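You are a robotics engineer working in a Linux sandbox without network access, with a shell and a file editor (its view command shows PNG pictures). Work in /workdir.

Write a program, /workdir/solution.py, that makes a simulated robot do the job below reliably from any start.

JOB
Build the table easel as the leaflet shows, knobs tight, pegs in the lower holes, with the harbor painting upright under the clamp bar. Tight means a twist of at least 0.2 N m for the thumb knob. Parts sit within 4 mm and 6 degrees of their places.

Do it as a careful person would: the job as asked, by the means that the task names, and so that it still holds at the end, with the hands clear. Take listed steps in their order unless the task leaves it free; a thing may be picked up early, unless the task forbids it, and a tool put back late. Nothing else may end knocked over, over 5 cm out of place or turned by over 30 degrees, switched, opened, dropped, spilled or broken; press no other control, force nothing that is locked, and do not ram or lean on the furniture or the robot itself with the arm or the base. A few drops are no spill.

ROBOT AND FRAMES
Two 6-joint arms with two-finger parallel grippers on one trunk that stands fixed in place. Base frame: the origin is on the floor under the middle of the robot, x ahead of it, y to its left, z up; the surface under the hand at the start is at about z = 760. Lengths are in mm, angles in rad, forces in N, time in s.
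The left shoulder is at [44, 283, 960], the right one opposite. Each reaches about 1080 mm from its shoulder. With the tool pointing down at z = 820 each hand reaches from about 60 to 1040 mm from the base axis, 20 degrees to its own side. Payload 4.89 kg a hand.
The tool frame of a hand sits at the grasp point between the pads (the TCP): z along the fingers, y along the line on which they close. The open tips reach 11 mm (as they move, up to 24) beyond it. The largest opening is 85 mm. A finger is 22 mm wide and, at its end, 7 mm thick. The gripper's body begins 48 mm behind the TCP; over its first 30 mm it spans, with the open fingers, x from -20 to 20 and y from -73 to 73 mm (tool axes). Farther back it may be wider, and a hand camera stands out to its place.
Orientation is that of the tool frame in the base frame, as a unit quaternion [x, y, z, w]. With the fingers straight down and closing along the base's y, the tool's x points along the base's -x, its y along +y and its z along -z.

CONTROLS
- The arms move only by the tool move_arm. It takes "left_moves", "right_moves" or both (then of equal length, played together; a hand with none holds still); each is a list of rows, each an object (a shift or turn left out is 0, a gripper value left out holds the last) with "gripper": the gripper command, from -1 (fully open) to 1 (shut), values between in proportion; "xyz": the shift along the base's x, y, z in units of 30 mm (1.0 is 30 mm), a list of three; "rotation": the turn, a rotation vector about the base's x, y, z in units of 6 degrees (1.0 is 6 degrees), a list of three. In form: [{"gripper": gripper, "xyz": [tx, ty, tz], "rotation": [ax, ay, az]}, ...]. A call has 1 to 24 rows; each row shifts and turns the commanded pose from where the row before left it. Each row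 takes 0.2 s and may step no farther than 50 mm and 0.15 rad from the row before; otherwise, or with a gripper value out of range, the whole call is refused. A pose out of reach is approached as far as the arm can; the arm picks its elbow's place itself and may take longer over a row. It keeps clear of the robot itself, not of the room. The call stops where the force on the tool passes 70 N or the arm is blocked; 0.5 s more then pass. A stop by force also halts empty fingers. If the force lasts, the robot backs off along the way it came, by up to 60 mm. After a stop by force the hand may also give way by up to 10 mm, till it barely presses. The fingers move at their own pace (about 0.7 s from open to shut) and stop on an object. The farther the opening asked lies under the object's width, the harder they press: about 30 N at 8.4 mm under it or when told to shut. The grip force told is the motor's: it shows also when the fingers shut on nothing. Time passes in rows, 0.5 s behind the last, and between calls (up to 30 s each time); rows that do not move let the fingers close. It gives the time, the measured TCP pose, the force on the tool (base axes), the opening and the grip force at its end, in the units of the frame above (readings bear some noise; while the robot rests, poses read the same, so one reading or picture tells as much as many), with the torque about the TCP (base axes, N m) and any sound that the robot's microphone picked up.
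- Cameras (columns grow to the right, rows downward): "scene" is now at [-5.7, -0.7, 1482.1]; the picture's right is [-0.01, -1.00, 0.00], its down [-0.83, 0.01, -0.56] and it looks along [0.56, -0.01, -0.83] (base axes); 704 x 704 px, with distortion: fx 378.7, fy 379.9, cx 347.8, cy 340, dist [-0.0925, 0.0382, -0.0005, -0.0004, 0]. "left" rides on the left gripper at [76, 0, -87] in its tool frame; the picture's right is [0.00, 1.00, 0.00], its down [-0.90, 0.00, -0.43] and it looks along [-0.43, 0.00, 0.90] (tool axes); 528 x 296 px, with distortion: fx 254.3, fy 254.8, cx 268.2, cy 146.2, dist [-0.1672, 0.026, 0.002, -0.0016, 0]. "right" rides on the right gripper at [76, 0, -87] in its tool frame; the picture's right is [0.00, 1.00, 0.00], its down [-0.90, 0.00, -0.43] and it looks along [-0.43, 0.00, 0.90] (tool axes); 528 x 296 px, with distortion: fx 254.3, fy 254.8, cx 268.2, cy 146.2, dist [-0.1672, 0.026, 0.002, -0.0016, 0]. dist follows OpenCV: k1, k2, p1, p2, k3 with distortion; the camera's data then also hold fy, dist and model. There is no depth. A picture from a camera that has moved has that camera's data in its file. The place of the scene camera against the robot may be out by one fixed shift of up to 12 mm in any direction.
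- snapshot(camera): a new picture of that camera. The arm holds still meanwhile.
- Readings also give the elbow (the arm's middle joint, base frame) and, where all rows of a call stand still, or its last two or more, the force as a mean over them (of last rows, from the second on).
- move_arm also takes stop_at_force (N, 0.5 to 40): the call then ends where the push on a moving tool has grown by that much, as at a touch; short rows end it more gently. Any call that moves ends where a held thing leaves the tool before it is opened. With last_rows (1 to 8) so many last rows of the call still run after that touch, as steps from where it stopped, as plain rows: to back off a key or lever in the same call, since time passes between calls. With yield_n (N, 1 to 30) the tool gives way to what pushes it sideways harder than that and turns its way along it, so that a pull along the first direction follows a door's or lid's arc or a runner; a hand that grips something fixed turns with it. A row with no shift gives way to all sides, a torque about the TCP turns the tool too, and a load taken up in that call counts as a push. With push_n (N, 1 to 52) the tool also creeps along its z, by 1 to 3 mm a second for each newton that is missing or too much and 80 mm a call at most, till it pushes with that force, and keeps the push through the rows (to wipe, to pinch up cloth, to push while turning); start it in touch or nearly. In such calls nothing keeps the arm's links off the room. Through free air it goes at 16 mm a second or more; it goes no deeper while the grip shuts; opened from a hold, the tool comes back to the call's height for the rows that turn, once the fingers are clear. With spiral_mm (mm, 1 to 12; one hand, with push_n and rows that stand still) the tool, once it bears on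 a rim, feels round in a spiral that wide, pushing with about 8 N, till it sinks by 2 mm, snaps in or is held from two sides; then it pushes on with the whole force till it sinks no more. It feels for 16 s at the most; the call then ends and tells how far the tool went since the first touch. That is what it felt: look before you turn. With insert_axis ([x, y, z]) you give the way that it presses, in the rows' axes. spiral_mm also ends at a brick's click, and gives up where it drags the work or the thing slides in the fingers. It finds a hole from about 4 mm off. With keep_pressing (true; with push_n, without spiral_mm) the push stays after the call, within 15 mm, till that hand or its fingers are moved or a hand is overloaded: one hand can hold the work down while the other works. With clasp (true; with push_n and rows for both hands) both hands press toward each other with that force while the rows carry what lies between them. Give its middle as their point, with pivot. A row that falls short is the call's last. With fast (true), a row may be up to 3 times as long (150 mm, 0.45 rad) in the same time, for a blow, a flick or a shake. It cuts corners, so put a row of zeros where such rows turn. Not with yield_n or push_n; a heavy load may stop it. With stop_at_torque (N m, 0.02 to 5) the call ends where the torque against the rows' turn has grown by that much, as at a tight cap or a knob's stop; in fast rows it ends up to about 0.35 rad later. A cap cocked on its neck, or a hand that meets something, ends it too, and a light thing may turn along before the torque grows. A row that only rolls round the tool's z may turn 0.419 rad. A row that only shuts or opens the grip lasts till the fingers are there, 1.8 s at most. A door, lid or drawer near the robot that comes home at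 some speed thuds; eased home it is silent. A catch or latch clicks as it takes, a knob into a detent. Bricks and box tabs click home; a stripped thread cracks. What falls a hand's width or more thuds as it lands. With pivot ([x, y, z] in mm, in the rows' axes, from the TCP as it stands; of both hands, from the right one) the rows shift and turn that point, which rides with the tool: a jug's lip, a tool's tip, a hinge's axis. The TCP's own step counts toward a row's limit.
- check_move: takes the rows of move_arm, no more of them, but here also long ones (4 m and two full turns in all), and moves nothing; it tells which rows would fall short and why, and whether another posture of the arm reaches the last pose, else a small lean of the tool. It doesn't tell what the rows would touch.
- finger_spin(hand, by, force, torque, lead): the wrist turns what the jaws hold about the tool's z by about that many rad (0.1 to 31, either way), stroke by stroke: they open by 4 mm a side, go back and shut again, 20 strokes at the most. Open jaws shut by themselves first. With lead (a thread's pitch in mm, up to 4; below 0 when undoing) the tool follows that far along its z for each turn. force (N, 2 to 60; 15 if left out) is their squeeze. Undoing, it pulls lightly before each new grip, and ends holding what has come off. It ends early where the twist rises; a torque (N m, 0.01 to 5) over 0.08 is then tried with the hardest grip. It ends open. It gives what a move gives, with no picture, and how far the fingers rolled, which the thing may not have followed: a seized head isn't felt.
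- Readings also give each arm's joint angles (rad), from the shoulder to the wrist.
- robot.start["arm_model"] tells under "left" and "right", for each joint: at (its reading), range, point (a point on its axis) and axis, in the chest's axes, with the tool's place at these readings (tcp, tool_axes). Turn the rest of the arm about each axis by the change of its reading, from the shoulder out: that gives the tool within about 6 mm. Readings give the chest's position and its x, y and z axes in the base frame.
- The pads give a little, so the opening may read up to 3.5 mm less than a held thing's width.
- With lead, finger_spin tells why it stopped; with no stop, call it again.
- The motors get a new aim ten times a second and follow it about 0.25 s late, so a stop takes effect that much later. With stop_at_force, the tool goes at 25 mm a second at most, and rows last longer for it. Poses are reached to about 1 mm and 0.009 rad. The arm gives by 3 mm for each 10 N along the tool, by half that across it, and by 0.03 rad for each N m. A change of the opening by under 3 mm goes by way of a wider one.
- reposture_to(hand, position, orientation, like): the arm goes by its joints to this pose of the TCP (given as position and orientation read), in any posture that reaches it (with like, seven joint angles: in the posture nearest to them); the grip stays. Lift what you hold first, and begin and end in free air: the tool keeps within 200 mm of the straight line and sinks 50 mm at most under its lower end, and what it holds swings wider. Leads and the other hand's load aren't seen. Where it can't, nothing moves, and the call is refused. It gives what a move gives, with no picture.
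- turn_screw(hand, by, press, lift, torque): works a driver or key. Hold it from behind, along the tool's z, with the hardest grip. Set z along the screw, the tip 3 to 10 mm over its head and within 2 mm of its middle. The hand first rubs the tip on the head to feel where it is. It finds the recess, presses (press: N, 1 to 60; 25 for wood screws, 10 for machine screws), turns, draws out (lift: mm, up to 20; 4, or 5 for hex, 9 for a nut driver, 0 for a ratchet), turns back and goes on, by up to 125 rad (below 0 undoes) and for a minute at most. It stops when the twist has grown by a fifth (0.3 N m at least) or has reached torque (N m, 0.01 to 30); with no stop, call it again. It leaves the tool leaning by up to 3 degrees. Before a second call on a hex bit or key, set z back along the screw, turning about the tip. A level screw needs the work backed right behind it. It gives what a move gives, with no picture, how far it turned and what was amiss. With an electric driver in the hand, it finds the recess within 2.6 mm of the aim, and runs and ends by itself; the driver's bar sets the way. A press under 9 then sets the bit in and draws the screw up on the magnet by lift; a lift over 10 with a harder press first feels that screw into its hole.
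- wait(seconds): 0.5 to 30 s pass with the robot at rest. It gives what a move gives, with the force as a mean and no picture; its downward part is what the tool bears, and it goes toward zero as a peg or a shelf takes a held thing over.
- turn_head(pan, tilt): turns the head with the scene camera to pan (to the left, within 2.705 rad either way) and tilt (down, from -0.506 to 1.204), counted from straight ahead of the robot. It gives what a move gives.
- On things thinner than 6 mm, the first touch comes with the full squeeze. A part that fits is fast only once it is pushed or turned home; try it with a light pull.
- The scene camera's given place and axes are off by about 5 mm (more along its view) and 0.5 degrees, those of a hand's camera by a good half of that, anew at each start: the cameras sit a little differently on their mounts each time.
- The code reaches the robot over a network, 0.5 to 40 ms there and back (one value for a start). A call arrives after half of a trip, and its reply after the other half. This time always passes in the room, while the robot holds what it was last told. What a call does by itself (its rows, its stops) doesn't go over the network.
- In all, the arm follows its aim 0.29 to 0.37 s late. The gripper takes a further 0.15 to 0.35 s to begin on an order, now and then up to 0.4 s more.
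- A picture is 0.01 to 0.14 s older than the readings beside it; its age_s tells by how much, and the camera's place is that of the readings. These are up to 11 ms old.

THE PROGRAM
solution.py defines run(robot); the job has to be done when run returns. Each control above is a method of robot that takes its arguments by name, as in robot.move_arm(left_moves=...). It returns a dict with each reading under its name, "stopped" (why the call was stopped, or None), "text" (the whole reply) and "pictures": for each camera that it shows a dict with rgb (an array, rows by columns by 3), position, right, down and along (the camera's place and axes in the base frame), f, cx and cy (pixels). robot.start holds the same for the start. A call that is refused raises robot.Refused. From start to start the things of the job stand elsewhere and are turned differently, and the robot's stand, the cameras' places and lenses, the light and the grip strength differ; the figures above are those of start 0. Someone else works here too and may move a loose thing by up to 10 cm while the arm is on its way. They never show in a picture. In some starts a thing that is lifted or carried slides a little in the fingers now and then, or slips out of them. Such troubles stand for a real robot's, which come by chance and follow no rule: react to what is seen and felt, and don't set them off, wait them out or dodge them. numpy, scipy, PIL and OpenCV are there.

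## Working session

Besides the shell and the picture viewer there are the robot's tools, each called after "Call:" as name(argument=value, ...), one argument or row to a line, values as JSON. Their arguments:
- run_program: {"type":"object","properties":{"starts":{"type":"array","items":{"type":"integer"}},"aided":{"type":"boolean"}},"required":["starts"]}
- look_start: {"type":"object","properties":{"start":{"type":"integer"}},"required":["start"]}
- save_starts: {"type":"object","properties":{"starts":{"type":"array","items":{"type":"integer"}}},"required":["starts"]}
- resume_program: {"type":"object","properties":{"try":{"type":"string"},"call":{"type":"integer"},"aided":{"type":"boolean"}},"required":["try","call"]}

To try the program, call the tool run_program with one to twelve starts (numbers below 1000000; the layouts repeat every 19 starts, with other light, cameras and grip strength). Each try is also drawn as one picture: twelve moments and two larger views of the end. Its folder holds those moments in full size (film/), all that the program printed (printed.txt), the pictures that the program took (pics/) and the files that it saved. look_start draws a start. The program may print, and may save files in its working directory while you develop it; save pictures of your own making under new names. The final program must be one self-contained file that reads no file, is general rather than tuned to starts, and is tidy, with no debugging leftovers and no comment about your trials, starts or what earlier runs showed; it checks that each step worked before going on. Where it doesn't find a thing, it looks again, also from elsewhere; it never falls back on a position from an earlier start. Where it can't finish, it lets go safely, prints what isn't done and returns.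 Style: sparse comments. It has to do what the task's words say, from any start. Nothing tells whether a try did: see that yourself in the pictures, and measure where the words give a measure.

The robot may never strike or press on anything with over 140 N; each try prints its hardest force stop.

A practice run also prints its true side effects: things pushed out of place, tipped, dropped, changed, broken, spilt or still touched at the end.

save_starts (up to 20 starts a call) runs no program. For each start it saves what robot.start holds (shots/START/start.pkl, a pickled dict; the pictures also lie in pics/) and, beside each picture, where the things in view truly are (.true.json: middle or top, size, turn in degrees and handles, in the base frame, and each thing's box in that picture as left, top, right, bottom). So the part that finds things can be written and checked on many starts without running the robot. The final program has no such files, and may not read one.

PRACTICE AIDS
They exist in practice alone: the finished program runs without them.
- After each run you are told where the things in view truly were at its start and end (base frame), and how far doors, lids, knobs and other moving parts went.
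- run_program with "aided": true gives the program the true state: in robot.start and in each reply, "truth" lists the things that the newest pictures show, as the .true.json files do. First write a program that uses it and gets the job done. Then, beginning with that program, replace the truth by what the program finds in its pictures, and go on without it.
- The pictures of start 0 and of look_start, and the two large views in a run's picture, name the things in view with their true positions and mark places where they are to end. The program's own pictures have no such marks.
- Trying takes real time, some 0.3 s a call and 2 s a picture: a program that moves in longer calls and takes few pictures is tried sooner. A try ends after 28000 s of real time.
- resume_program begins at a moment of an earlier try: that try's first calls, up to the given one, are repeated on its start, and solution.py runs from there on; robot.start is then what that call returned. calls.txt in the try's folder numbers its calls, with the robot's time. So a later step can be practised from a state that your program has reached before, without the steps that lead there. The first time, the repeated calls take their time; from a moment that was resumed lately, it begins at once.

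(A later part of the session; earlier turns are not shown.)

```bash
cd /workdir; cat dev/p1_geom.py dev/p2_kin.py dev/p4_shape.py
```

```text
"""Builds the table easel: finds the parts with the hand cameras and joins them in the leaflet's order."""
import collections
import functools
import itertools

import cv2
import numpy as np
from scipy import ndimage
from scipy.optimize import least_squares
from scipy.spatial.transform import Rotation

X, Y, Z = np.eye(3)
DOWN = np.diag([-1.0, 1.0, -1.0])
CAMERA_AT = np.array([76.0, 0.0, -87.0])
CAMERA_PITCH = 25.53
TABLE = 760.0


class Trouble(Exception):
    """A step could not be finished."""


# ---------------------------------------------------------------- geometry

def vec(*values):
    return np.array(values, float)


def unit(v):
    return np.asarray(v, float) / np.linalg.norm(v)


def turn(axis, degrees):
    return Rotation.from_rotvec(unit(axis) * np.radians(degrees)).as_matrix()


def rotvec(rotation):
    return Rotation.from_matrix(rotation).as_rotvec()


def angle_of(rotation):
    return np.degrees(np.linalg.norm(rotvec(rotation)))


def angle_between(a, b):
    return np.degrees(np.arccos(np.clip(unit(a) @ unit(b), -1, 1)))


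def wrap(degrees):
    return (degrees + 180.0) % 360.0 - 180.0


def pose(position=(0, 0, 0), rotation=None):
    T = np.eye(4)
    T[:3, 3] = position
    if rotation is not None:
        T[:3, :3] = rotation
    return T


def rigid(T):
    return pose(T[:3, 3], Rotation.from_matrix(T[:3, :3]).as_matrix())


def inv(T):
    return pose(-T[:3, :3].T @ T[:3, 3], T[:3, :3].T)


def apply(T, points):
    return np.asarray(points, float) @ T[:3, :3].T + T[:3, 3]


def shifted(T, shift):
    return pose(T[:3, 3] + shift, T[:3, :3])


def small(step):
    return pose(step[:3], Rotation.from_rotvec(step[3:6]).as_matrix())


def axes(y, z):
    z = unit(z)
    y = unit(y - z * (y @ z))
    return np.column_stack([np.cross(y, z), y, z])


def heading(v):
    return np.degrees(np.arctan2(v[1], v[0]))


def gap(A, B):
    return np.linalg.norm(A[:3, 3] - B[:3, 3]), angle_of(A[:3, :3].T @ B[:3, :3])


_c, _s = np.cos(np.radians(CAMERA_PITCH)), np.sin(np.radians(CAMERA_PITCH))
MOUNT = pose(CAMERA_AT, np.column_stack([Y, [-_c, 0, -_s], [-_s, 0, _c]]))


class Boxes:
    """A set of oriented boxes, used both as solids and as things that block the view."""

    def __init__(self, centres=(), rotations=(), halves=()):
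        self.centres = np.reshape(centres, (-1, 3)).astype(float)
        self.rotations = np.reshape(rotations, (-1, 3, 3)).astype(float)
        self.halves = np.reshape(halves, (-1, 3)).astype(float)

    def __len__(self):
        return len(self.centres)

    def __add__(self, other):
        return Boxes(np.vstack([self.centres, other.centres]), np.vstack([self.rotations, other.rotations]),
                     np.vstack([self.halves, other.halves]))

    def at(self, T):
        return Boxes(apply(T, self.centres), T[:3, :3] @ self.rotations, self.halves)

    def grown(self, by):
        return Boxes(self.centres, self.rotations, self.halves + by)

    def corners(self):
        signs = np.array(list(itertools.product((-1, 1), repeat=3)))
        return (self.centres[:, None] + (signs * self.halves[:, None]) @ self.rotations.swapaxes(1, 2)).reshape(-1, 3)

    def local(self, points):
        return (points[None] - self.centres[:, None]) @ self.rotations

    def contains(self, points):
        return (np.abs(self.local(points)) < self.halves[:, None]).all(2).any(0)

    def hides(self, eye, points):
        if not len(self) or not len(points):
            return np.zeros(len(points), bool)
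        start = self.local(eye[None])
        ray = self.local(points) - start
        ray[np.abs(ray) < 1e-9] = 1e-9
        a, b = (-self.halves[:, None] - start) / ray, (self.halves[:, None] - start) / ray
        enter, leave = np.minimum(a, b).max(2), np.maximum(a, b).min(2)
        return ((enter < leave) & (enter < 1) & (leave > 0)).any(0)

    def distance(self, other, far=40.0):
        """The widest gap along any separating axis for the closest pair; negative when they overlap."""
        if not len(self) or not len(other):
            return far
        outside = np.maximum(np.abs(other.local(self.centres)) - other.halves[:, None], 0)
        j, i = np.nonzero(np.linalg.norm(outside, axis=2) - np.linalg.norm(self.halves, axis=1) < far)
        if not len(i):
            return far
        A, B = self.rotations[i].swapaxes(1, 2), other.rotations[j].swapaxes(1, 2)
        lines = np.concatenate([A, B, np.cross(A[:, :, None], B[:, None]).reshape(-1, 9, 3)], 1)
        lengths = np.linalg.norm(lines, axis=2)
        spans = np.abs(lines @ (other.centres[j] - self.centres[i])[:, :, None])
        spans -= np.abs(lines @ self.rotations[i]) @ self.halves[i][:, :, None]
        spans -= np.abs(lines @ other.rotations[j]) @ other.halves[j][:, :, None]
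        gaps = np.where(lengths > 0.01, spans[:, :, 0] / np.maximum(lengths, 0.01), -np.inf)
        return min(far, gaps.max(1).min())


def box(x, y, z, frame=None):
    spans = np.array([x, y, z], float)
    result = Boxes(spans.mean(1), np.eye(3), np.abs(spans[:, 1] - spans[:, 0]) / 2)
    return result if frame is None else result.at(frame)


def beam(start, end, across, half_across, half_other):
    start, end = np.asarray(start, float), np.asarray(end, float)
    return Boxes((start + end) / 2, axes(across, end - start),
                 [half_other, half_across, np.linalg.norm(end - start) / 2])


def tube(start, end, radius):
    across = np.eye(3)[np.abs(np.subtract(end, start)).argmin()]
    return beam(start, end, across, radius, 0.66 * radius) + beam(start, end, across, 0.66 * radius, radius)


# ---------------------------------------------------------------- kinematics

def spin(axis, angle):
    K = np.array([[0, -axis[2], axis[1]], [axis[2], 0, -axis[0]], [-axis[1], axis[0], 0]])
    return np.eye(3) + np.sin(angle) * K + (1 - np.cos(angle)) * K @ K


def cross(a, b):
    return vec(a[1] * b[2] - a[2] * b[1], a[2] * b[0] - a[0] * b[2], a[0] * b[1] - a[1] * b[0])


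def signed_angle(a, b, axis):
    return np.arctan2(cross(a, b) @ axis, a @ b - (a @ axis) * (b @ axis))


class Chain:
    """One arm: a vertical joint, three parallel joints and two more in the wrist."""

    MOVING = [0, 1, 3, 4, 5, 6]

    def __init__(self, model, chest):
        self.at = np.array(model["at"])[self.MOVING]
        self.limits = np.array(model["range"])[self.MOVING]
        self.points = np.array(model["point"])[self.MOVING] + chest
        self.axes = np.array([unit(a) for a in np.array(model["axis"])[self.MOVING]])
        tool_axes = Rotation.from_matrix(np.array(model["tool_axes"]).T).as_matrix()
        self.tool = pose(np.array(model["tcp"]) + chest, tool_axes)
        p, w = self.points, self.axes
        self.wrist = p[5] + w[5] * ((p[4] - p[5]) @ w[5])

    def links(self, q):
        frames, T = [], np.eye(4)
        for w, p, angle in zip(self.axes, self.points, q - self.at):
            R = spin(w, angle)
            T = T @ pose(p - R @ p, R)
            frames.append(T)
        return frames

    def forward(self, q):
        return self.links(q)[-1] @ self.tool

    def solve(self, tool):
        """Joint angles in the arm's starting posture, or None."""
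        p, w = self.points, self.axes
        n = w[1]
        G = tool @ inv(self.tool)
        wrist = apply(G, self.wrist) - p[0]
        offset, radius = n @ (self.wrist - p[0]), np.hypot(wrist[0], wrist[1])
        if radius < abs(offset) + 60:
            return None
        side = np.sign(cross(self.wrist - p[0], n)[2])
        facing = np.arctan2(wrist[1], wrist[0]) + side * np.arccos(offset / radius)
        d1 = (facing - np.arctan2(n[1], n[0])) * np.sign(w[0, 2])
        R1 = spin(w[0], d1)
        wrist, R = R1.T @ wrist + p[0], R1.T @ G[:3, :3]
        roll_axis = R @ w[5]
        bend_axis = cross(n, roll_axis) * np.sign(cross(n, w[5]) @ w[4])
        if np.linalg.norm(bend_axis) < 1e-3:
            return None
        pitch = signed_angle(w[4], bend_axis, n)
        R234 = spin(n, pitch)
        upper, fore, span = (v - n * (v @ n) for v in (
            p[2] - p[1], p[4] - p[2], wrist - R234 @ (self.wrist - p[4]) - p[1]))
        cosine = (span @ span - upper @ upper - fore @ fore) / (2 * np.linalg.norm(upper) * np.linalg.norm(fore))
        if abs(cosine) > 1:
            return None
        bent = signed_angle(upper, fore, n)
        d3 = np.sign(bent) * np.arccos(cosine) - bent
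        d2 = signed_angle(upper + spin(n, d3) @ fore, span, n)
        d5 = signed_angle(w[5], R234.T @ roll_axis, w[4])
        d6 = signed_angle(w[4], spin(w[4], d5).T @ R234.T @ R @ w[4], w[5])
        q = self.at + vec(d1, d2, d3 * np.sign(w[2] @ n), (pitch - d2 - d3) * np.sign(w[3] @ n), d5, d6)
        middle = self.limits.mean(1)
        return middle + (q - middle + np.pi) % (2 * np.pi) - np.pi

    def margin(self, q):
        """How far, in rad, the posture is from a joint's end, a straight elbow or a straight wrist."""
        if q is None:
            return -1.0
        ends = np.minimum(q - self.limits[:, 0], self.limits[:, 1] - q)
        return min(ends.min(), q[2] - 0.15, abs(np.sin(q[4])) - 0.15)

    def solids(self):
        """The links' boxes at the starting posture, each with the index of the joint that carries it."""
        p, w = self.points, self.axes
        inward = unit(p[4] - p[3])
        elbow = p[2] + inward * ((p[1] - p[2]) @ inward)
        onward, down = unit(self.wrist - p[4]), self.tool[:3, 2]
        return [(1, tube(p[1], elbow, 60) + tube(elbow + 65 * inward, p[2] - 50 * inward, 62)),
                (2, tube(p[2], p[3], 46) + tube(p[3] - 62 * inward, p[3] + 75 * inward, 44)),
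                (3, tube(p[4] - 62 * onward, p[4] + 55 * onward, 44) + tube(p[4] - 60 * inward, p[4], 42)),
                (4, tube(self.wrist - 62 * down, self.wrist + 60 * down, 43) + tube(p[4], self.wrist, 42))]


def tip_reach(width):
    return np.sqrt(57.15 ** 2 - (width / 2 - 5) ** 2) - 32.6


@functools.lru_cache(maxsize=None)
def pads(width):
    half, tip = width / 2, tip_reach(width)
    pad = box((-11, 11), (half, half + 7.5), (tip - 37, tip))
    pad += box((-11, 11), (half + 7, half + 12.5), (tip - 40, tip - 6))
    return pad + pad.at(pose(rotation=turn(Z, 180)))


@functools.lru_cache(maxsize=None)
def linkage(width):
    half, tip = width / 2, tip_reach(width)
    knee = vec(0, np.interp(width, [0, 42, 85], [58, 62, 62]), np.interp(width, [0, 42, 85], [-63, -76, -88]))
    side = box((-19, 19), (half, half + 15), (tip - 52, tip - 37))
    side += box((-14, 14), (half + 10, half + 30), (tip - 57, tip - 43))
    side += beam((0, half + 24, tip - 50), knee, X, 14, 7) + beam((0, half + 7.5, tip - 44), (0, 13, -76), X, 20, 6)
    side += beam(knee, (0, 30, -80), X, 8, 8)
    return side + side.at(pose(rotation=turn(Z, 180))) + box((-20, 20), (-40, 40), (-100, -48))


HOUSING = (tube((0, 0, -100), (0, 0, -185), 38) + box((-56, -28), (-16, 16), (-120, -80))
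           + box((-15, 15), (-13, 13), (-26, 0), MOUNT) + beam((38, 0, -122), (76, 0, -104), Y, 8, 6))


@functools.lru_cache(maxsize=None)
def hand_solid(width):
    return pads(width) + linkage(width) + HOUSING


# ---------------------------------------------------------------- shapes of the parts

CORNER, ROUND, RIM, LINE, BORDER = range(5)
POST_X, POST_LENGTH, PEG_HOLE, STUD_X = 45.0, 240.0, 66.0, 105.0
BASE_HEIGHT, STUD_HEIGHT, FLANGE, SOCKET_DEPTH = 20.0, 19.0, 12.0, 36.0
LEDGE_AT, PAINTING_AT, CLAMP_AT, TOP_DEPTH = 73.5, 89.0, 191.0, 14.0
SCOOP_BITE, SCOOP_OPENING = 6.0, 16.0
MOUTH = pose((0, 6.6, 52.0), turn(X, -12))
Grasp = collections.namedtuple("Grasp", "T width cost scoop opening", defaults=[0.0, None, 14.0])


class Shape:
    """A part as boxes, with points along the edges that show in a picture and points on its faces."""

    def __init__(self, colour, spacing=5.0, filling=None, proof=0.42):
        self.colour, self.spacing, self.filling, self.proof = colour, spacing, filling or colour, proof
        self.solid, self.opaque = Boxes(), Boxes()
        self.records, self.grasps = [], []

    def edge(self, a, b, first, second, kind=CORNER, widths=(99, 99), colour=None, frame=np.eye(4), spacing=None):
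        a, b = np.asarray(a, float), np.asarray(b, float)
        length = np.linalg.norm(b - a)
        count = max(1, round(length / (spacing or self.spacing)))
        R = frame[:3, :3]
        for s in (np.arange(count) + 0.5) / count:
            self.records.append([*apply(frame, a + (b - a) * s), *R @ unit(b - a), *R @ first, *R @ second, *widths,
                                 length / count, kind, list(COLOURS).index(colour or self.colour)])

    def block(self, x, y, z, frame=np.eye(4), along=(0, 1, 2), colour=None):
        spans, E = np.array([x, y, z], float), np.eye(3)
        self.solid += box(x, y, z, frame)
        self.opaque += box(x, y, z, frame).grown(-0.3)
        for k in range(3):
            i, j = (k + 1) % 3, (k + 2) % 3
            for si, sj in itertools.product((0, 1), repeat=2):
                corner = spans[i, si] * E[i] + spans[j, sj] * E[j]
                if k in along:
                    self.edge(corner + spans[k, 0] * E[k], corner + spans[k, 1] * E[k], (2 * si - 1) * E[i],
                              (2 * sj - 1) * E[j], widths=np.ptp(spans, axis=1)[[j, i]], colour=colour, frame=frame,
                              spacing=min(self.spacing, np.ptp(spans[k]) / 4))

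    def rod(self, frame, radius, span, caps=(0, 1), colour=None):
        """A cylinder along the frame's z."""
        self.solid += box((-radius, radius), (-radius, radius), span, frame)
        for a, b in ((0.9, 0.4), (0.68, 0.68), (0.4, 0.9)):
            self.opaque += box((-a * radius, a * radius), (-b * radius, b * radius), span, frame).grown(-0.3)
        spokes = [turn(Z, angle) @ X for angle in range(0, 390, 15)]
        for before, spoke, after in zip(spokes, spokes[1:], spokes[2:]):
            self.edge(spoke * radius + (span[0] + 1) * Z, spoke * radius + (span[1] - 1) * Z, unit(before + spoke),
                      unit(spoke + after), ROUND, colour=colour, frame=frame, spacing=2.5)
            for end in caps:
                self.edge(spoke * radius + span[end] * Z, after * radius + span[end] * Z, (2 * end - 1) * Z,
                          unit(spoke + after), widths=(2 * radius, np.ptp(span)), colour=colour, frame=frame)

    def opening(self, frame, outline, kind=RIM):
        """A hole's outline, counter-clockwise in the frame's x and y, on a face whose normal is the frame's z."""
        points = [vec(x, y, 0) for x, y in outline]
        for a, b in zip(points, points[1:] + points[:1]):
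            self.edge(a, b, Z, cross(Z, unit(b - a)), kind, frame=frame, spacing=3.0 if kind == RIM else 6.0)

    def holds(self, centres, across, towards, width, depths, tilts=(0,), cost=0.0):
        """Adds grasps: depth is how far the pads pass the centre; tilts, the best first, are about the closing line."""
        for centre, toward, depth, tilt, side in itertools.product(centres, towards, depths, tilts, (1, -1)):
            z = turn(across, tilt) @ toward
            bite = (depth - 11 * abs(np.sin(np.radians(tilt)))) / np.cos(np.radians(tilt))
            T = pose(centre + z * (bite - tip_reach(width)), axes(side * across, z))
            lever = np.linalg.norm(centre - np.mean(centres, 0))
            self.grasps.append(Grasp(T, width, cost + lever / 40 + abs(tilt - tilts[0]) / 30 + (max(depths) - depth) / 3))

    def finish(self, attitudes, axis=Z, fold=1):
        """attitudes are the ways it may lie, the usual one first; it looks the same fold times about the axis."""
        self.symmetries = [pose(rotation=turn(axis, 360 * k / fold)) for k in range(fold)]
        self.grasps.sort(key=lambda grasp: grasp.cost)
        data = np.array(self.records)
        step = 0.4 * (data[:, 6:9] - data[:, 9:12])
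        merged = self.opaque.grown(0.3).contains(data[:, :3] + step) | self.opaque.grown(0.3).contains(data[:, :3] - step)
        data = data[~merged | (data[:, 15] != CORNER)]
        self.points, self.tangents, self.first, self.second = np.split(data[:, :12], 4, axis=1)
        self.widths, self.lengths, self.kinds, self.colours = data[:, 12:14], *data[:, 14:].T
        corners = self.solid.corners()
        self.low, self.high = corners.min(0), corners.max(0)
        self.middle = (self.low + self.high) / 2
        self.attitudes = attitudes
        return self


def rectangle(width, depth):
    return [(-width / 2, -depth / 2), (width / 2, -depth / 2), (width / 2, depth / 2), (-width / 2, depth / 2)]


def circle(radius, count=12):
    return [(radius * np.cos(a), radius * np.sin(a)) for a in np.arange(count) * 2 * np.pi / count]


def facing(position, normal):
    return pose(position, axes(np.roll(np.abs(normal), 2), normal))


def rolled(rolls, headings=(0, 180), first=np.eye(3)):
    return [turn(Z, yaw) @ turn(X, roll) @ first for roll in rolls for yaw in headings]


def mortises(shape, frame, size):
    for side in (-1, 1):
        shape.opening(frame @ pose((side * POST_X, 0, 0)), rectangle(*size))


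def along_x(places, y, z):
    return [vec(x, y, z) for x in places]


def make_base():
    shape = Shape("wood", 7)
    shape.block((-130, 130), (-85, 85), (-BASE_HEIGHT, 0))
    for side in (-1, 1):
        shape.rod(pose((side * STUD_X, 0, 0)), 2.9, (0, STUD_HEIGHT), caps=(1,), colour="any")
    arc = [(90 + 11.3 * np.cos(a), 11.3 * np.sin(a)) for a in np.linspace(-np.pi / 2, np.pi / 2, 7)]
    shape.opening(pose((0, -58, 0)), arc + [(-x, -y) for x, y in arc], LINE)
    shape.holds([apply(MOUTH, -12 * Z)], MOUTH[:3, 1], [-MOUTH[:3, 2]], 30, [18])
    return shape.finish(rolled([0]))


def make_rail():
    shape = Shape("wood")
    shape.block((-124, 124), (-20, 20), (0, FLANGE))
    shape.block((-66, 66), (-15, 15), (-43, 0), MOUTH)
    mortises(shape, MOUTH, (23.0, 15.0))
    for side in (-1, 1):
        shape.opening(pose((side * STUD_X, 0, FLANGE)), circle(3.4))
    shape.holds(apply(MOUTH, along_x((0, -20, 20), 0, -12)), MOUTH[:3, 1], [-MOUTH[:3, 2]], 30, [14], (0, -20, 20))
    shape.holds(along_x((-85, 85), 0, 6), Z, [Y, -Y], 12, [6], cost=2)
    return shape.finish(rolled([0, 20, -20, 90, -90]))


def make_post():
    shape = Shape("wood")
    shape.block((-11, 11), (-7, 7), (2.5, POST_LENGTH - 2.5), along=(2,))
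    shape.block((-9.3, 9.3), (-5.3, 5.3), (0, POST_LENGTH), along=(0, 1))
    for height, side in itertools.product((PEG_HOLE, PEG_HOLE + 22), (-1, 1)):
        shape.opening(facing((0, 7 * side, height), Y * side), circle(4.15))
    places, tilts = [vec(0, 0, z) for z in range(60, 230, 20)], (-30, -15, 0, -45, 30)
    shape.holds(places, X, [Y], 22, [10, 5], tilts)
    shape.holds(places, Y, [-X], 14, [9], tilts, cost=1)
    shape.holds(places[1:-1], X, [Y], 22, [2, -1.5], (-15, 0), cost=2.5)
    return shape.finish(rolled(range(0, 180, 30), first=axes(-Z, X)), Z, 2)


def make_ledge():
    shape = Shape("wood")
    shape.block((-95, 95), (-29.5, 15.5), (0, 15.5))
    shape.block((-95, 95), (-29.5, -21), (14.5, 23))
    mortises(shape, pose((0, 0, 15.5)), (23.5, 15.2))
    mortises(shape, pose(rotation=turn(X, 180)), (23.5, 15.2))
    shape.holds(along_x((0, -40, 40, -78, 78), -7, 8), Y, [-Z, Z], 45, [11, 6], (0, -20, 20, -30, 30, -40, 40))
    shape.holds(along_x((0, -75, 75), -15, 11.5), Z, [Y], 23, [4], cost=3)
    return shape.finish(rolled(range(0, 360, 30)))


def make_clamp():
    shape = Shape("walnut")
    shape.block((-72, 72), (-25.5, 15.3), (0, 14))
    shape.block((-72, 72), (-25.5, -18.5), (-6, 1))
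    mortises(shape, pose((0, 0, 14)), (23.5, 15.2))
    mortises(shape, pose(rotation=turn(X, 180)), (23.5, 15.2))
    shape.holds(along_x((0, -12, 12, -55, 55), -5.1, 7), Y, [-Z, Z], 40.8, [9, 5, 2], (0, -15, 15, -35, 35))
    shape.holds(along_x((0, -55, 55), -15, 4), Z, [Y, -Y], 20, [7], cost=3)
    return shape.finish(rolled(range(0, 360, 30)))


def make_top():
    shape = Shape("wood")
    shape.block((-68, 68), (-14, 14), (0, 22))
    mortises(shape, pose(rotation=turn(X, 180)), (23.0, 15.0))
    shape.holds(along_x((0, -20, 20, -45, 45), 0, 11), Y, [-Z, Z], 28, [8, 3], (0, -20, 20))
    shape.holds(along_x((0, -15, 15, -50, 50), 0, 11), Z, [Y], 22, [9], (0, -25, 25), cost=2)
    return shape.finish(rolled(range(0, 360, 30), [0]), Z, 2)


def make_peg():
    shape, frame = Shape("walnut"), facing((0, 0, 0), Y)
    shape.rod(frame, 7.5, (-18, 0))
    shape.rod(frame, 3.85, (0, 24), caps=(1,))
    shape.holds([vec(0, -13, 0)], X, [-Z], 15, [5.8, 4.5, 3.2], (22, 15, 30, 38, 45))
    shape.holds([vec(0, 18, 0)], X, [-Z, -Y], 7.7, [5], cost=3)
    return shape.finish(rolled([0], first=turn(Z, 90)) + rolled([90], [0]), Y, 24)


def make_knob():
    shape = Shape("black")
    shape.rod(np.eye(4), 13.0, (9.5, 21))
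    shape.rod(np.eye(4), 6.8, (0, 6.5), caps=(0,))
    shape.opaque += box((-7, 7), (-7, 7), (7, 10))
    shape.opening(pose(rotation=turn(X, 180)), circle(2.9))
    shape.holds([vec(0, 0, 15)], Y, [-Z], 26, [6, 3])
    shape.holds([vec(0, 0, 3)], Y, [Z], 13.6, [2.5], cost=3)
    shape.holds([vec(0, 0, -5.5)], Y, [X], 13.6, [7, 3.5], cost=3)
    attitudes = rolled([0, 180], [0]) + rolled([85], range(0, 360, 45)) + rolled([25, 155], range(0, 360, 90))
    return shape.finish(attitudes, Z, 24)


def make_painting():
    shape = Shape("card", filling="paint")
    shape.block((-76, 76), (-51, 51), (0, 4))
    shape.opening(pose((0, 0, 4)), rectangle(142, 92), BORDER)
    shape.holds(along_x((0, -8, 8), 44, 2), Z, [-Y], 4, [8])
    for side in (1, -1):
        shape.holds([vec(68 * side, 32, 2)], Z, [-side * X], 4, [8], (35 * side, 50 * side, 20 * side), cost=1)
    edges = [(X, 76), (-X, 76), (Y, 51), (-Y, 51)]
    for (out, far), along, pitch, side in itertools.product(edges, (0, -25, 25), (34, 39), (1, -1)):
        edge = pose(far * out + along * np.cross(Z, out), axes(Z, -out))
        tool = pose((0, 0, SCOOP_BITE - tip_reach(4)), turn(Z, 90 - 90 * side))
        scoop = edge @ pose(rotation=turn(X, pitch)) @ shifted(tool, SCOOP_OPENING / 2 * Y)
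        shape.grasps.append(Grasp(edge @ shifted(tool, 2 * Y), 4, 1 + abs(along) / 25 + (pitch - 34) / 5, scoop,
                                  SCOOP_OPENING - 4))
    return shape.finish(rolled([0], [0]))


def make_board():
    shape = Shape("grey", 8, proof=0.3)
    shape.block((-140, 140), (-117.5, 117.5), (0, 8))
    return shape.finish(rolled([0], [0]))


def make_leaflet():
    shape = Shape("white", 10)
    shape.block((-210, 210), (0, 1), (0, 297), pose((0, 0, 6), turn(X, -27)))
    shape.solid += box((-210, 210), (135, 195), (0, 265))
    return shape.finish([np.eye(3)])


def rests(places):
    return sum((box((x - 5, x + 5), (y - half, y + half), (8, 16)) for x, y, half in places), Boxes())


BASE, RAIL, POST, LEDGE, CLAMP, TOP = make_base(), make_rail(), make_post(), make_ledge(), make_clamp(), make_top()
PEG, KNOB, PAINTING, BOARD, LEAFLET = make_peg(), make_knob(), make_painting(), make_board(), make_leaflet()
KNOB_BOARD_RESTS = rests([(x, y, 14) for x in (-111, 16) for y in (-35, -98)] + [(97, 80, 4), (97, 20, 4)])
POST_BOARD_RESTS = rests([(x, y, 14) for x in (-82, 82) for y in (-93, -39)] + [(-70, 22, 20), (70, 22, 20)])
```

```bash
cd /workdir; cat dev/p3_view.py dev/p5_fit.py
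```

```text
# ---------------------------------------------------------------- pictures

class Camera:
    """What has been learnt about one camera: its mounting error and the colour of the tablecloth in it."""

    def __init__(self):
        self.correction = np.eye(4)
        self.cloth = vec(0.0, -0.17)


class View:
    """A picture, with the robot's solids and the known things that stood in it when it was taken."""

    def __init__(self, picture, camera, blockers, things):
        self.camera, self.blockers, self.things = camera, blockers, things
        self.rgb = np.asarray(picture["rgb"], np.float32)
        rotation = np.column_stack([picture["right"], picture["down"], picture["along"]])
        self.given = pose(picture["position"], Rotation.from_matrix(rotation).as_matrix())
        self.K = np.array([[picture["f"], 0, picture["cx"]], [0, picture.get("fy", picture["f"]), picture["cy"]], Z])
        self.dist = np.asarray(picture.get("dist", np.zeros(5)), float)
        self.size = np.array(self.rgb.shape[1::-1])
        self.maps = {}

    @property
    def T(self):
        return self.given @ self.camera.correction

    @property
    def eye(self):
        return self.T[:3, 3]

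    def project(self, points):
        q = apply(inv(self.T), points)
        depth = np.maximum(q[..., 2], 1e-3)
        x, y = q[..., 0] / depth, q[..., 1] / depth
        r2 = np.minimum(x * x + y * y, 3.0)
        k1, k2, p1, p2, k3 = self.dist
        radial = 1 + r2 * (k1 + r2 * (k2 + r2 * k3))
        u = x * radial + 2 * p1 * x * y + p2 * (r2 + 2 * x * x)
        v = y * radial + 2 * p2 * x * y + p1 * (r2 + 2 * y * y)
        uv = np.stack([u * self.K[0, 0] + self.K[0, 2], v * self.K[1, 1] + self.K[1, 2]], -1)
        return np.where(q[..., 2:] > 10, uv, -1000.0)

    def rays(self, uv):
        flat = cv2.undistortPointsIter(np.asarray(uv, float).reshape(-1, 1, 2), self.K, self.dist, None, None,
                                       (cv2.TERM_CRITERIA_COUNT, 30, 0))
        return np.column_stack([flat.reshape(-1, 2), np.ones(len(flat))])

    def on_level(self, rays, height, T=None):
        T = self.T if T is None else T
        rays = rays @ T[:3, :3].T
        return T[:3, 3] + rays * ((height - T[2, 3]) / rays[:, 2:])

    def inside(self, uv, border=3):
        return ((uv > border) & (uv < self.size - 1 - border)).all(-1)

    def sample(self, image, uv):
        return cv2.remap(image, np.asarray(uv, np.float32), None, cv2.INTER_LINEAR)

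    def unblocked(self):
        """1 where the robot does not hide the table."""
        if "unblocked" not in self.maps:
            uv = np.stack(np.meshgrid(np.arange(2, self.size[0], 4), np.arange(2, self.size[1], 4)), -1)
            far = apply(self.T, self.rays(uv) * 2000)
            hidden = np.concatenate([self.blockers.hides(self.eye, chunk) for chunk in np.array_split(far, 16)])
            free = cv2.resize((~hidden).reshape(uv.shape[:2]).astype(np.float32), tuple(self.size), interpolation=0)
            self.maps["unblocked"] = cv2.erode(free, np.ones((7, 7)), borderValue=0)
        return self.maps["unblocked"]

    def others(self, part, colour=None):
        return sum((solid for thing, solid in self.things.items()
                    if thing is not part and colour in (None, thing.shape.colour)), Boxes())

    def uncovered(self, part):
        """1 where neither the robot nor a known thing other than this part is seen."""
        mask, things = self.unblocked().copy(), self.others(part).grown(1.8)
        lattice = np.array(list(itertools.product(np.linspace(-1, 1, 4), repeat=3)))
        for centre, rotation, halves in zip(things.centres, things.rotations, things.halves):
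            uv = self.project(centre + (lattice * halves) @ rotation.T)
            uv = uv[self.inside(uv, -150)]
            if len(uv) > 2:
                cv2.fillConvexPoly(mask, cv2.convexHull(uv.round().astype(np.int32)), 0)
        return mask

    def tones(self):
        """Redness and blueness as log ratios to green, and log brightness against the light things nearby."""
        if "tones" not in self.maps:
            logs = np.log(cv2.GaussianBlur(self.rgb, (0, 0), 0.7) + 4)
            red, green, blue = logs.transpose(2, 0, 1)
            light = cv2.dilate(cv2.medianBlur(self.rgb[..., 1].astype(np.uint8), 9), np.ones((41, 41)))
            level = np.log(cv2.blur(np.minimum(light, np.percentile(light, 70)).astype(np.float32), (41, 41)) + 4)
            self.maps["tones"] = red - green, blue - green, green - level
        return self.maps["tones"]

    def likeness(self, colour):
        key = (colour, *self.camera.cloth)
        if key not in self.maps:
            red, blue, light = self.tones()
            self.maps[key] = COLOURS[colour](red - self.camera.cloth[0], blue - self.camera.cloth[1],
                                             light).astype(np.float32)
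        return self.maps[key]


def ramp(value, low, high):
    return np.clip((value - low) / (high - low), 0, 1)


COLOURS = {
    "wood": lambda r, b, v: (ramp(r + 0.37 * b, 0.03, 0.07) * ramp(r + 0.37 * b, 0.22, 0.17) * ramp(b, -0.03, -0.10)
                             * ramp(b - 0.25 * v, -0.48, -0.36) * ramp(v, -2.0, -1.6)),
    "walnut": lambda r, b, v: (ramp(r + 0.37 * b, 0.11, 0.15) * ramp(r + 0.37 * b, 0.40, 0.30) * ramp(r, 0.03, 0.10)
                               * ramp(v - 0.8 * b, -0.05, -0.3)),
    "card": lambda r, b, v: ramp(np.hypot(r, 0.6 * (b - 0.03)), 0.16, 0.1) * ramp(v, -1.1, -0.7),
    "black": lambda r, b, v: ramp(r, 0.14, 0.06) * ramp(r, -0.2, -0.13) * ramp(b, -0.06, 0.03) * ramp(v, -0.45, -0.75),
    "grey": lambda r, b, v: ramp(np.hypot(r + 0.06, b - 0.13), 0.1, 0.05) * ramp(v, -1.1, -0.8),
    "white": lambda r, b, v: ramp(np.hypot(r, b - 0.06), 0.16, 0.1) * ramp(v, -0.5, -0.25),
    "paint": lambda r, b, v: np.maximum(ramp(r, -0.1, -0.18) * ramp(v, -0.9, -0.6), ramp(b, 0.17, 0.24)),
    "print": lambda r, b, v: ramp(r, 0.35, 0.5),
    "any": lambda r, b, v: np.ones_like(r),
}


def level_grid(x, y, z, step):
    xs, ys = np.meshgrid(np.arange(*x, step), np.arange(*y, step), indexing="ij")
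    return np.stack([xs, ys, np.full_like(xs, z, float)], -1)


def learn_cloth(views):
    """Takes the white between the tablecloth's red letters as the camera's colour reference."""
    samples = []
    for view in views:
        red, blue, light = view.tones()
        letters = view.likeness("print") * view.unblocked()
        between = (cv2.blur(letters, (25, 25)) > 0.08) & (cv2.dilate(letters, np.ones((5, 5))) < 0.05) & (light > -0.08)
        samples.append(np.column_stack([red[between], blue[between]]))
    samples = np.vstack(samples)
    if len(samples) > 300:
        views[0].camera.cloth = vec(np.percentile(samples[:, 0], 35), np.percentile(samples[:, 1], 60))


def cloth_marks(view):
    cloth = (cv2.blur(view.likeness("white"), (21, 21)) > 0.3) & (cv2.blur(view.likeness("print"), (61, 61)) > 0.01)
    corners = cv2.goodFeaturesToTrack(view.rgb[..., 1], 70, 0.05, 13, mask=cloth.astype(np.uint8), blockSize=9)
    marks = view.on_level(view.rays(corners), TABLE) if corners is not None else np.zeros((0, 3))
    return marks[np.linalg.norm(marks - view.eye, axis=1) < 430]


def peak(scores):
    """Where a table of correlations has a clear top, counted from its middle; else None."""
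    a, b = np.unravel_index(scores.argmax(), scores.shape)
    if scores[a, b] < 0.85 or not (0 < a < len(scores) - 1 and 0 < b < len(scores) - 1):
        return None
    q = scores[a - 1:a + 2, b - 1:b + 2].astype(float)
    mixed = (q[2, 2] + q[0, 0] - q[0, 2] - q[2, 0]) / 4
    curvature = np.array([[q[2, 1] + q[0, 1] - 2 * q[1, 1], mixed], [mixed, q[1, 2] + q[1, 0] - 2 * q[1, 1]]])
    if np.linalg.eigvalsh(curvature)[1] > -0.012:
        return None
    return vec(a, b) - len(scores) // 2 - np.linalg.solve(curvature, vec(q[2, 1] - q[0, 1], q[1, 2] - q[1, 0]) / 2)


def shared_marks(first, second, marks, search):
    """The rays along which two views see the same bits of print."""
    patch = level_grid((-11 - search, 12 + search), (-11 - search, 12 + search), 0, 1.0)
    here, there = [], []
    for mark in marks[second.inside(second.project(marks), 12) & (np.linalg.norm(marks - second.eye, axis=1) < 430)]:
        spots = first.project(mark + patch[search:-search, search:-search]), second.project(mark + patch)
        if min(view.sample(view.unblocked(), uv).min() for view, uv in zip((first, second), spots)) < 1:
            continue
        a, b = (cv2.GaussianBlur(view.sample(view.rgb[..., 1], uv), (0, 0), 0.8)
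                for view, uv in zip((first, second), spots))
        offset = peak(cv2.matchTemplate(b, a, cv2.TM_CCOEFF_NORMED))
        if offset is not None:
            here.append(mark)
            there.append(mark + vec(*offset, 0))
    if len(here) >= 3:
        return first, first.rays(first.project(here)), second, second.rays(second.project(there))
    return None


def calibrate(views):
    """Finds the camera's mounting error that makes all views agree on the tablecloth; tells whether they do."""
    doubt, found = np.r_[2.5, 2.5, 5.0, np.radians([0.3] * 3), 1.0], np.zeros(7)
    for search, tolerance in ((10, 1.0), (4, 0.3)):
        marks = {view: cloth_marks(view) for view in views}
        pairs = [shared_marks(a, b, marks[a], search) for a, b in itertools.permutations(views, 2)]
        pairs = [pair for pair in pairs if pair]
        if len(pairs) < 4:
            return False

        def misses(error):
            D, height = small(error), TABLE + error[6]
            return np.concatenate([(a.on_level(u, height, a.given @ D) - b.on_level(v, height, b.given @ D))[:, :2]
                                   * min(1.0, np.sqrt(12 / len(u))) for a, u, b, v in pairs]).ravel()

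        def costs(error):
            miss = misses(error) / tolerance
            return np.r_[0.5 * np.sign(miss) * np.sqrt(np.log1p(miss ** 2)), error / doubt]

        found = least_squares(costs, found, x_scale=doubt).x
        views[0].camera.correction = small(found)
    return np.median(np.abs(misses(found))) < 0.5


# ---------------------------------------------------------------- fitting a shape to pictures

CHANNELS = np.array([[0.3, 0.5, 0.2], [2.0, -2.0, 0.0], [0.0, -1.6, 1.6]], np.float32).T


def edge_evidence(part, T, view, reach):
    """Looks across each visible edge point for steps in colour; offsets are in pixels, outward."""
    shape, eye = part.shape, apply(inv(T), view.eye)
    sight = eye - shape.points
    distance = np.linalg.norm(sight, axis=1)
    sight /= distance[:, None]
    pixel = distance / view.K[0, 0]
    turned = np.column_stack([(sight * shape.first).sum(1), (sight * shape.second).sum(1)])
    outline = (turned[:, 0] > 0) != (turned[:, 1] > 0)
    crease = (turned * shape.widths > 4 * pixel[:, None]).all(1)
    across = np.cross(shape.tangents, sight)
    seen = np.select([shape.kinds == CORNER, shape.kinds == ROUND], [outline | crease, outline], turned[:, 0] > 0.3)
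    i = np.flatnonzero(seen & (np.linalg.norm(across, axis=1) > 0.4))
    i = i[view.inside(view.project(apply(T, shape.points[i])), 5)]
    i = i[~shape.opaque.hides(eye, shape.points[i] + 0.3 * (shape.first[i] + shape.second[i]))]
    i = i[~(view.blockers + view.others(part)).hides(view.eye, apply(T, shape.points[i] + 2.5 * sight[i]))]
    if len(i) < 3:
        return None
    points, pixel, kinds = shape.points[i], pixel[i], shape.kinds[i]
    across = across[i] / np.linalg.norm(across[i], axis=1)[:, None]
    outward = shape.second[i] + shape.first[i] * (kinds < RIM)[:, None]
    across *= np.sign((across * outward).sum(1))[:, None]
    along = shape.tangents[i] * np.minimum(shape.lengths[i] / 3, 2 * pixel)[:, None]
    uv, uv_out, uv_on = view.project(apply(T, np.stack([points, points + across * pixel[:, None], points + along])))
    offsets = np.arange(-reach - 2.5, reach + 2.6, 0.5)
    line = uv[:, None] + (uv_out - uv)[:, None] * offsets[:, None]
    profile = sum(view.sample(view.rgb, line + k * (uv_on - uv)[:, None]) for k in (-1, 0, 1)) @ CHANNELS / 3
    like = np.zeros(line.shape[:2], np.float32)
    for colour in np.unique(shape.colours[i]):
        these = shape.colours[i] == colour
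        like[these] = view.sample(view.likeness(list(COLOURS)[int(colour)]), line[these])
    change = profile[:, 4:] - profile[:, :-4]
    slope = np.linalg.norm(change, axis=2) / (profile[:, :, 0].mean(1, keepdims=True) + 10)
    before, here, after = slope[:, 2:-4], slope[:, 3:-3], slope[:, 4:-2]
    at = offsets[5:-5] + 0.25 * (before - after) / np.minimum(before + after - 2 * here, -1e-6)
    strength = ((here >= before) & (here > after)) * here ** 2 / (here ** 2 + 0.12 ** 2)
    within, beyond = 0.1 + 0.9 * like[:, :-10], like[:, 10:]
    role = np.where(kinds == CORNER, np.where(outline[i], ROUND, CORNER), kinds)[:, None]
    strength *= np.select([role == ROUND, role == RIM, role == CORNER, role == BORDER],
                          [within * (1 - 0.3 * beyond), within * np.where(change[:, 3:-3, 0] < 0, 1, 0.5),
                           0.8 * within * beyond, within * (1 - 0.8 * beyond)], 0.8)
    behind = view.others(part, shape.colour).hides(view.eye, apply(T, points + 2 * across - 150 * sight[i]))
    telling = np.where(role[:, 0] == ROUND, 1 - 0.75 * behind, role[:, 0] != CORNER)
    return points, across, pixel, np.clip(at, -reach - 1, reach + 1), strength, role[:, 0], shape.lengths[i] / pixel, telling


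class Fit:
    """A part's pose as found in pictures, with how well they bear it out."""

    def __init__(self, part, start, views, spread, reaches=(8, 4, 2.5), about=None):
        """spread is the doubt in start, in mm along and degrees about the axes of a frame on the part."""
        self.T, self.proof = start, part.shape.proof
        self.support = self.weakest = self.merit = self.length = 0.0
        prior = np.diag(1 / np.r_[spread[:3], np.radians(spread[3:])] ** 2)
        about = pose(part.shape.middle) if about is None else about
        for reach in reaches:
            found = [e for e in (edge_evidence(part, self.T, view, reach) for view in views) if e]
            if not found:
                return
            points, across, pixel, at, strength, role, lengths, telling = map(np.concatenate, zip(*found))
            pull = across @ about[:3, :3]
            levers = np.hstack([pull, np.cross(apply(inv(about), points), pull)]) / pixel[:, None]
            moved = inv(start @ about) @ self.T @ about
            moved, step = np.r_[moved[:3, 3], rotvec(moved[:3, :3])], np.zeros(6)
            trust = np.minimum(lengths / 4, 1) * np.choose(role.astype(int), [0.4, 1, 1.5, 0.7, 1.2])
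            for blur in np.geomspace(reach / 1.8, max(0.7, reach / 5), 7):
                near = strength * np.exp(-0.5 * ((at - (levers @ step)[:, None]) / blur) ** 2)
                total = near.sum(1) + 1e-9
                weights = trust * total / (total + 0.2) / max(1.0, blur) ** 2
                step = np.linalg.solve(levers.T @ (levers * weights[:, None]) + prior,
                                       levers.T @ (weights * (near * at).sum(1) / total) - prior @ moved)
            self.T = self.T @ about @ small(step) @ inv(about)
        slop = np.maximum(1.0, 0.6 / pixel)[:, None]
        match = (strength * np.exp(-0.5 * ((at - (levers @ step)[:, None]) / slop) ** 2)).max(1)
        lengths = lengths * telling
        self.length = lengths.sum()
        self.support = match @ lengths / max(self.length, 1e-6)
        self.merit = (match - 0.3) @ (lengths * np.where(role >= RIM, 2, 1))
        shares = across ** 4 * lengths[:, None]
        self.weakest = ((match @ shares + 10 * self.support) / (shares.sum(0) + 10)).min()

    @property
    def good(self):
        return self.length > 30 and self.support > self.proof and self.weakest > 0.7 * self.proof

    @property
    def refuted(self):
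        return self.length > 60 and min(self.support, 1.7 * self.weakest) < 0.7 * self.proof


def colour_map(part, views, grid):
    """How far the views agree that the points of the grid have the part's colour, leaving out what is known."""
    total = weights = np.zeros(grid.shape[:2])
    for view in views:
        uv = view.project(grid)
        weight = view.sample(view.uncovered(part), uv) * 250 ** 2 / ((grid - view.eye) ** 2).sum(-1)
        total, weights = total + weight * view.sample(view.likeness(part.shape.filling), uv), weights + weight
    return (total / (weights + 0.05)).astype(np.float32) ** 2


def blobs(evidence, grid, length, width, count):
    """The best places and headings for a rectangle of this size that is filled inside and empty around."""
    step = grid[1, 0, 0] - grid[0, 0, 0]
    half = int(length / 2 / step) + 8
    i, j = np.mgrid[-half:half + 1, -half:half + 1] * step
    best, yaws = np.full(evidence.shape, -1.0), np.zeros(evidence.shape)
    for yaw in np.arange(0, 180, 4 if length > 60 else 20):
        c, s = np.cos(np.radians(yaw)), np.sin(np.radians(yaw))
        u, v = np.abs(c * i + s * j) - length / 2, np.abs(c * j - s * i) - width / 2
        zones = (u < -1) & (v < -1), (u < 0) & (v > 2) & (v < 9), (v < 0) & (u > 1) & (u < 10)
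        kernel = sum(share * zone / zone.sum() for share, zone in zip((1, -0.5, -0.5), zones))
        score = cv2.filter2D(evidence, -1, kernel.astype(np.float32), borderType=cv2.BORDER_CONSTANT)
        yaws[score > best] = yaw
        best = np.maximum(best, score)
    found = []
    for _ in range(count):
        at = np.unravel_index(best.argmax(), best.shape)
        if best[at] < max([0.15] + [0.6 * score for score, _, _ in found]):
            break
        found.append((best[at], grid[at], yaws[at]))
        best[np.linalg.norm(grid - grid[at], axis=-1) < max(20, width)] = -1
    return found


def nearest_views(views, point, count):
    seeing = [v for v in views if v.inside(v.project(point), -40)]
    return sorted(seeing, key=lambda v: np.linalg.norm(v.eye - point) + 200 * (not v.inside(v.project(point))))[:count]


def lying(shape, middle, rotation):
    return pose(middle - rotation @ shape.middle, rotation)


def right_way_up(T, views):
    """The painting's pose, turned so that its sea, the bluest band of the picture, is at the bottom."""
    band, blueness = level_grid((-60, 60), (16, 32), 4, 3.0), 0.0
    turned = T @ pose(rotation=turn(Z, 180))
    for view in nearest_views(views, T[:3, 3], 4):
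        red, blue, _ = view.tones()
        spots = [view.project(apply(frame, band)) for frame in (T, turned)]
        seen = view.sample(view.unblocked(), spots[0]) * view.sample(view.unblocked(), spots[1])
        blueness += (seen * (view.sample(blue - red, spots[0]) - view.sample(blue - red, spots[1]))).sum()
    return turned if blueness > 0 else T


def identify(part, middles, yaw, views):
    """The best fit among all the ways in which the part may lie at about this place."""
    shape, views, loose = part.shape, nearest_views(views, middles[0], 6), (10, 10, 10, 12, 12, 12)

    def attempt(middle, yaw, attitude, reaches):
        return Fit(part, lying(shape, middle, turn(Z, yaw) @ attitude), views, loose, reaches)

    rough = max((attempt(middle, yaw, shape.attitudes[0], (10, 5, 3)) for middle in middles), key=lambda f: f.merit)
    middle, yaw = apply(rough.T, shape.middle), heading(rough.T[:3, :3] @ shape.attitudes[0].T @ X)
    fits = sorted((attempt(middle, yaw, attitude, (6, 3)) for attitude in shape.attitudes), key=lambda f: -f.merit)
    return max((Fit(part, fit.T, views, loose, (4, 2.5)) for fit in fits[:4]), key=lambda f: f.merit)


def search(part, views, x, y, lifts=(2, 14)):
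    """The part's best fit in this stretch of the table, apart from the things that are known; else None."""
    shape = part.shape
    length, width, height = np.abs(shape.attitudes[0]) @ (shape.high - shape.low)
    grid = level_grid(x, y, TABLE + np.mean(lifts) + min(height, 24) / 2, 2.0)
    best, best_worth = None, 0.0
    for score, place, yaw in blobs(colour_map(part, views, grid), grid, length, width, 3):
        fit = identify(part, [vec(*place[:2], TABLE + lift + height / 2) for lift in lifts], yaw, views)
        if fit.good and fit.merit * score > best_worth:
            best, best_worth = fit, fit.merit * score
    if best and shape is PAINTING:
        best.T = right_way_up(best.T, views)
    return best


def find_leaflet(view):
    """The standing sheet, by its outline in the scene picture."""
    slope = turn(X, -27)
    across, up = np.linspace(-195, 195, 16), np.linspace(15, 282, 10)
    outline = [(u, v, 0, out) for u in across for v, out in ((0, -1), (297, 1))]
    outline += [(u, v, out, 0) for v in up for u, out in ((-210, -1), (210, 1))]
    inner, outer = (np.array([slope @ vec(u + k * du, 0, v + k * dv) for u, v, du, dv in outline]) for k in (-6, 6))
    places = level_grid((600, 1150), (-350, 350), TABLE + 6, 6.0).reshape(-1, 1, 3)
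    light, best = np.log(cv2.GaussianBlur(view.rgb[..., 1], (0, 0), 1.0) + 4), (0.0, None)
    for yaw in range(-102, -77, 4):
        a, b = (view.project(places + points @ turn(Z, yaw).T) for points in (inner, outer))
        step = np.clip(view.sample(light, a) - view.sample(light, b), -0.3, 0.3)
        scores = (np.maximum(step, -0.5 * step) * view.sample(view.likeness("white"), a)).mean(1)
        if scores.max() > best[0]:
            best = scores.max(), pose(places[scores.argmax(), 0] - 6 * Z, turn(Z, yaw))
    return best[1] if best[0] > 0.08 else None
```

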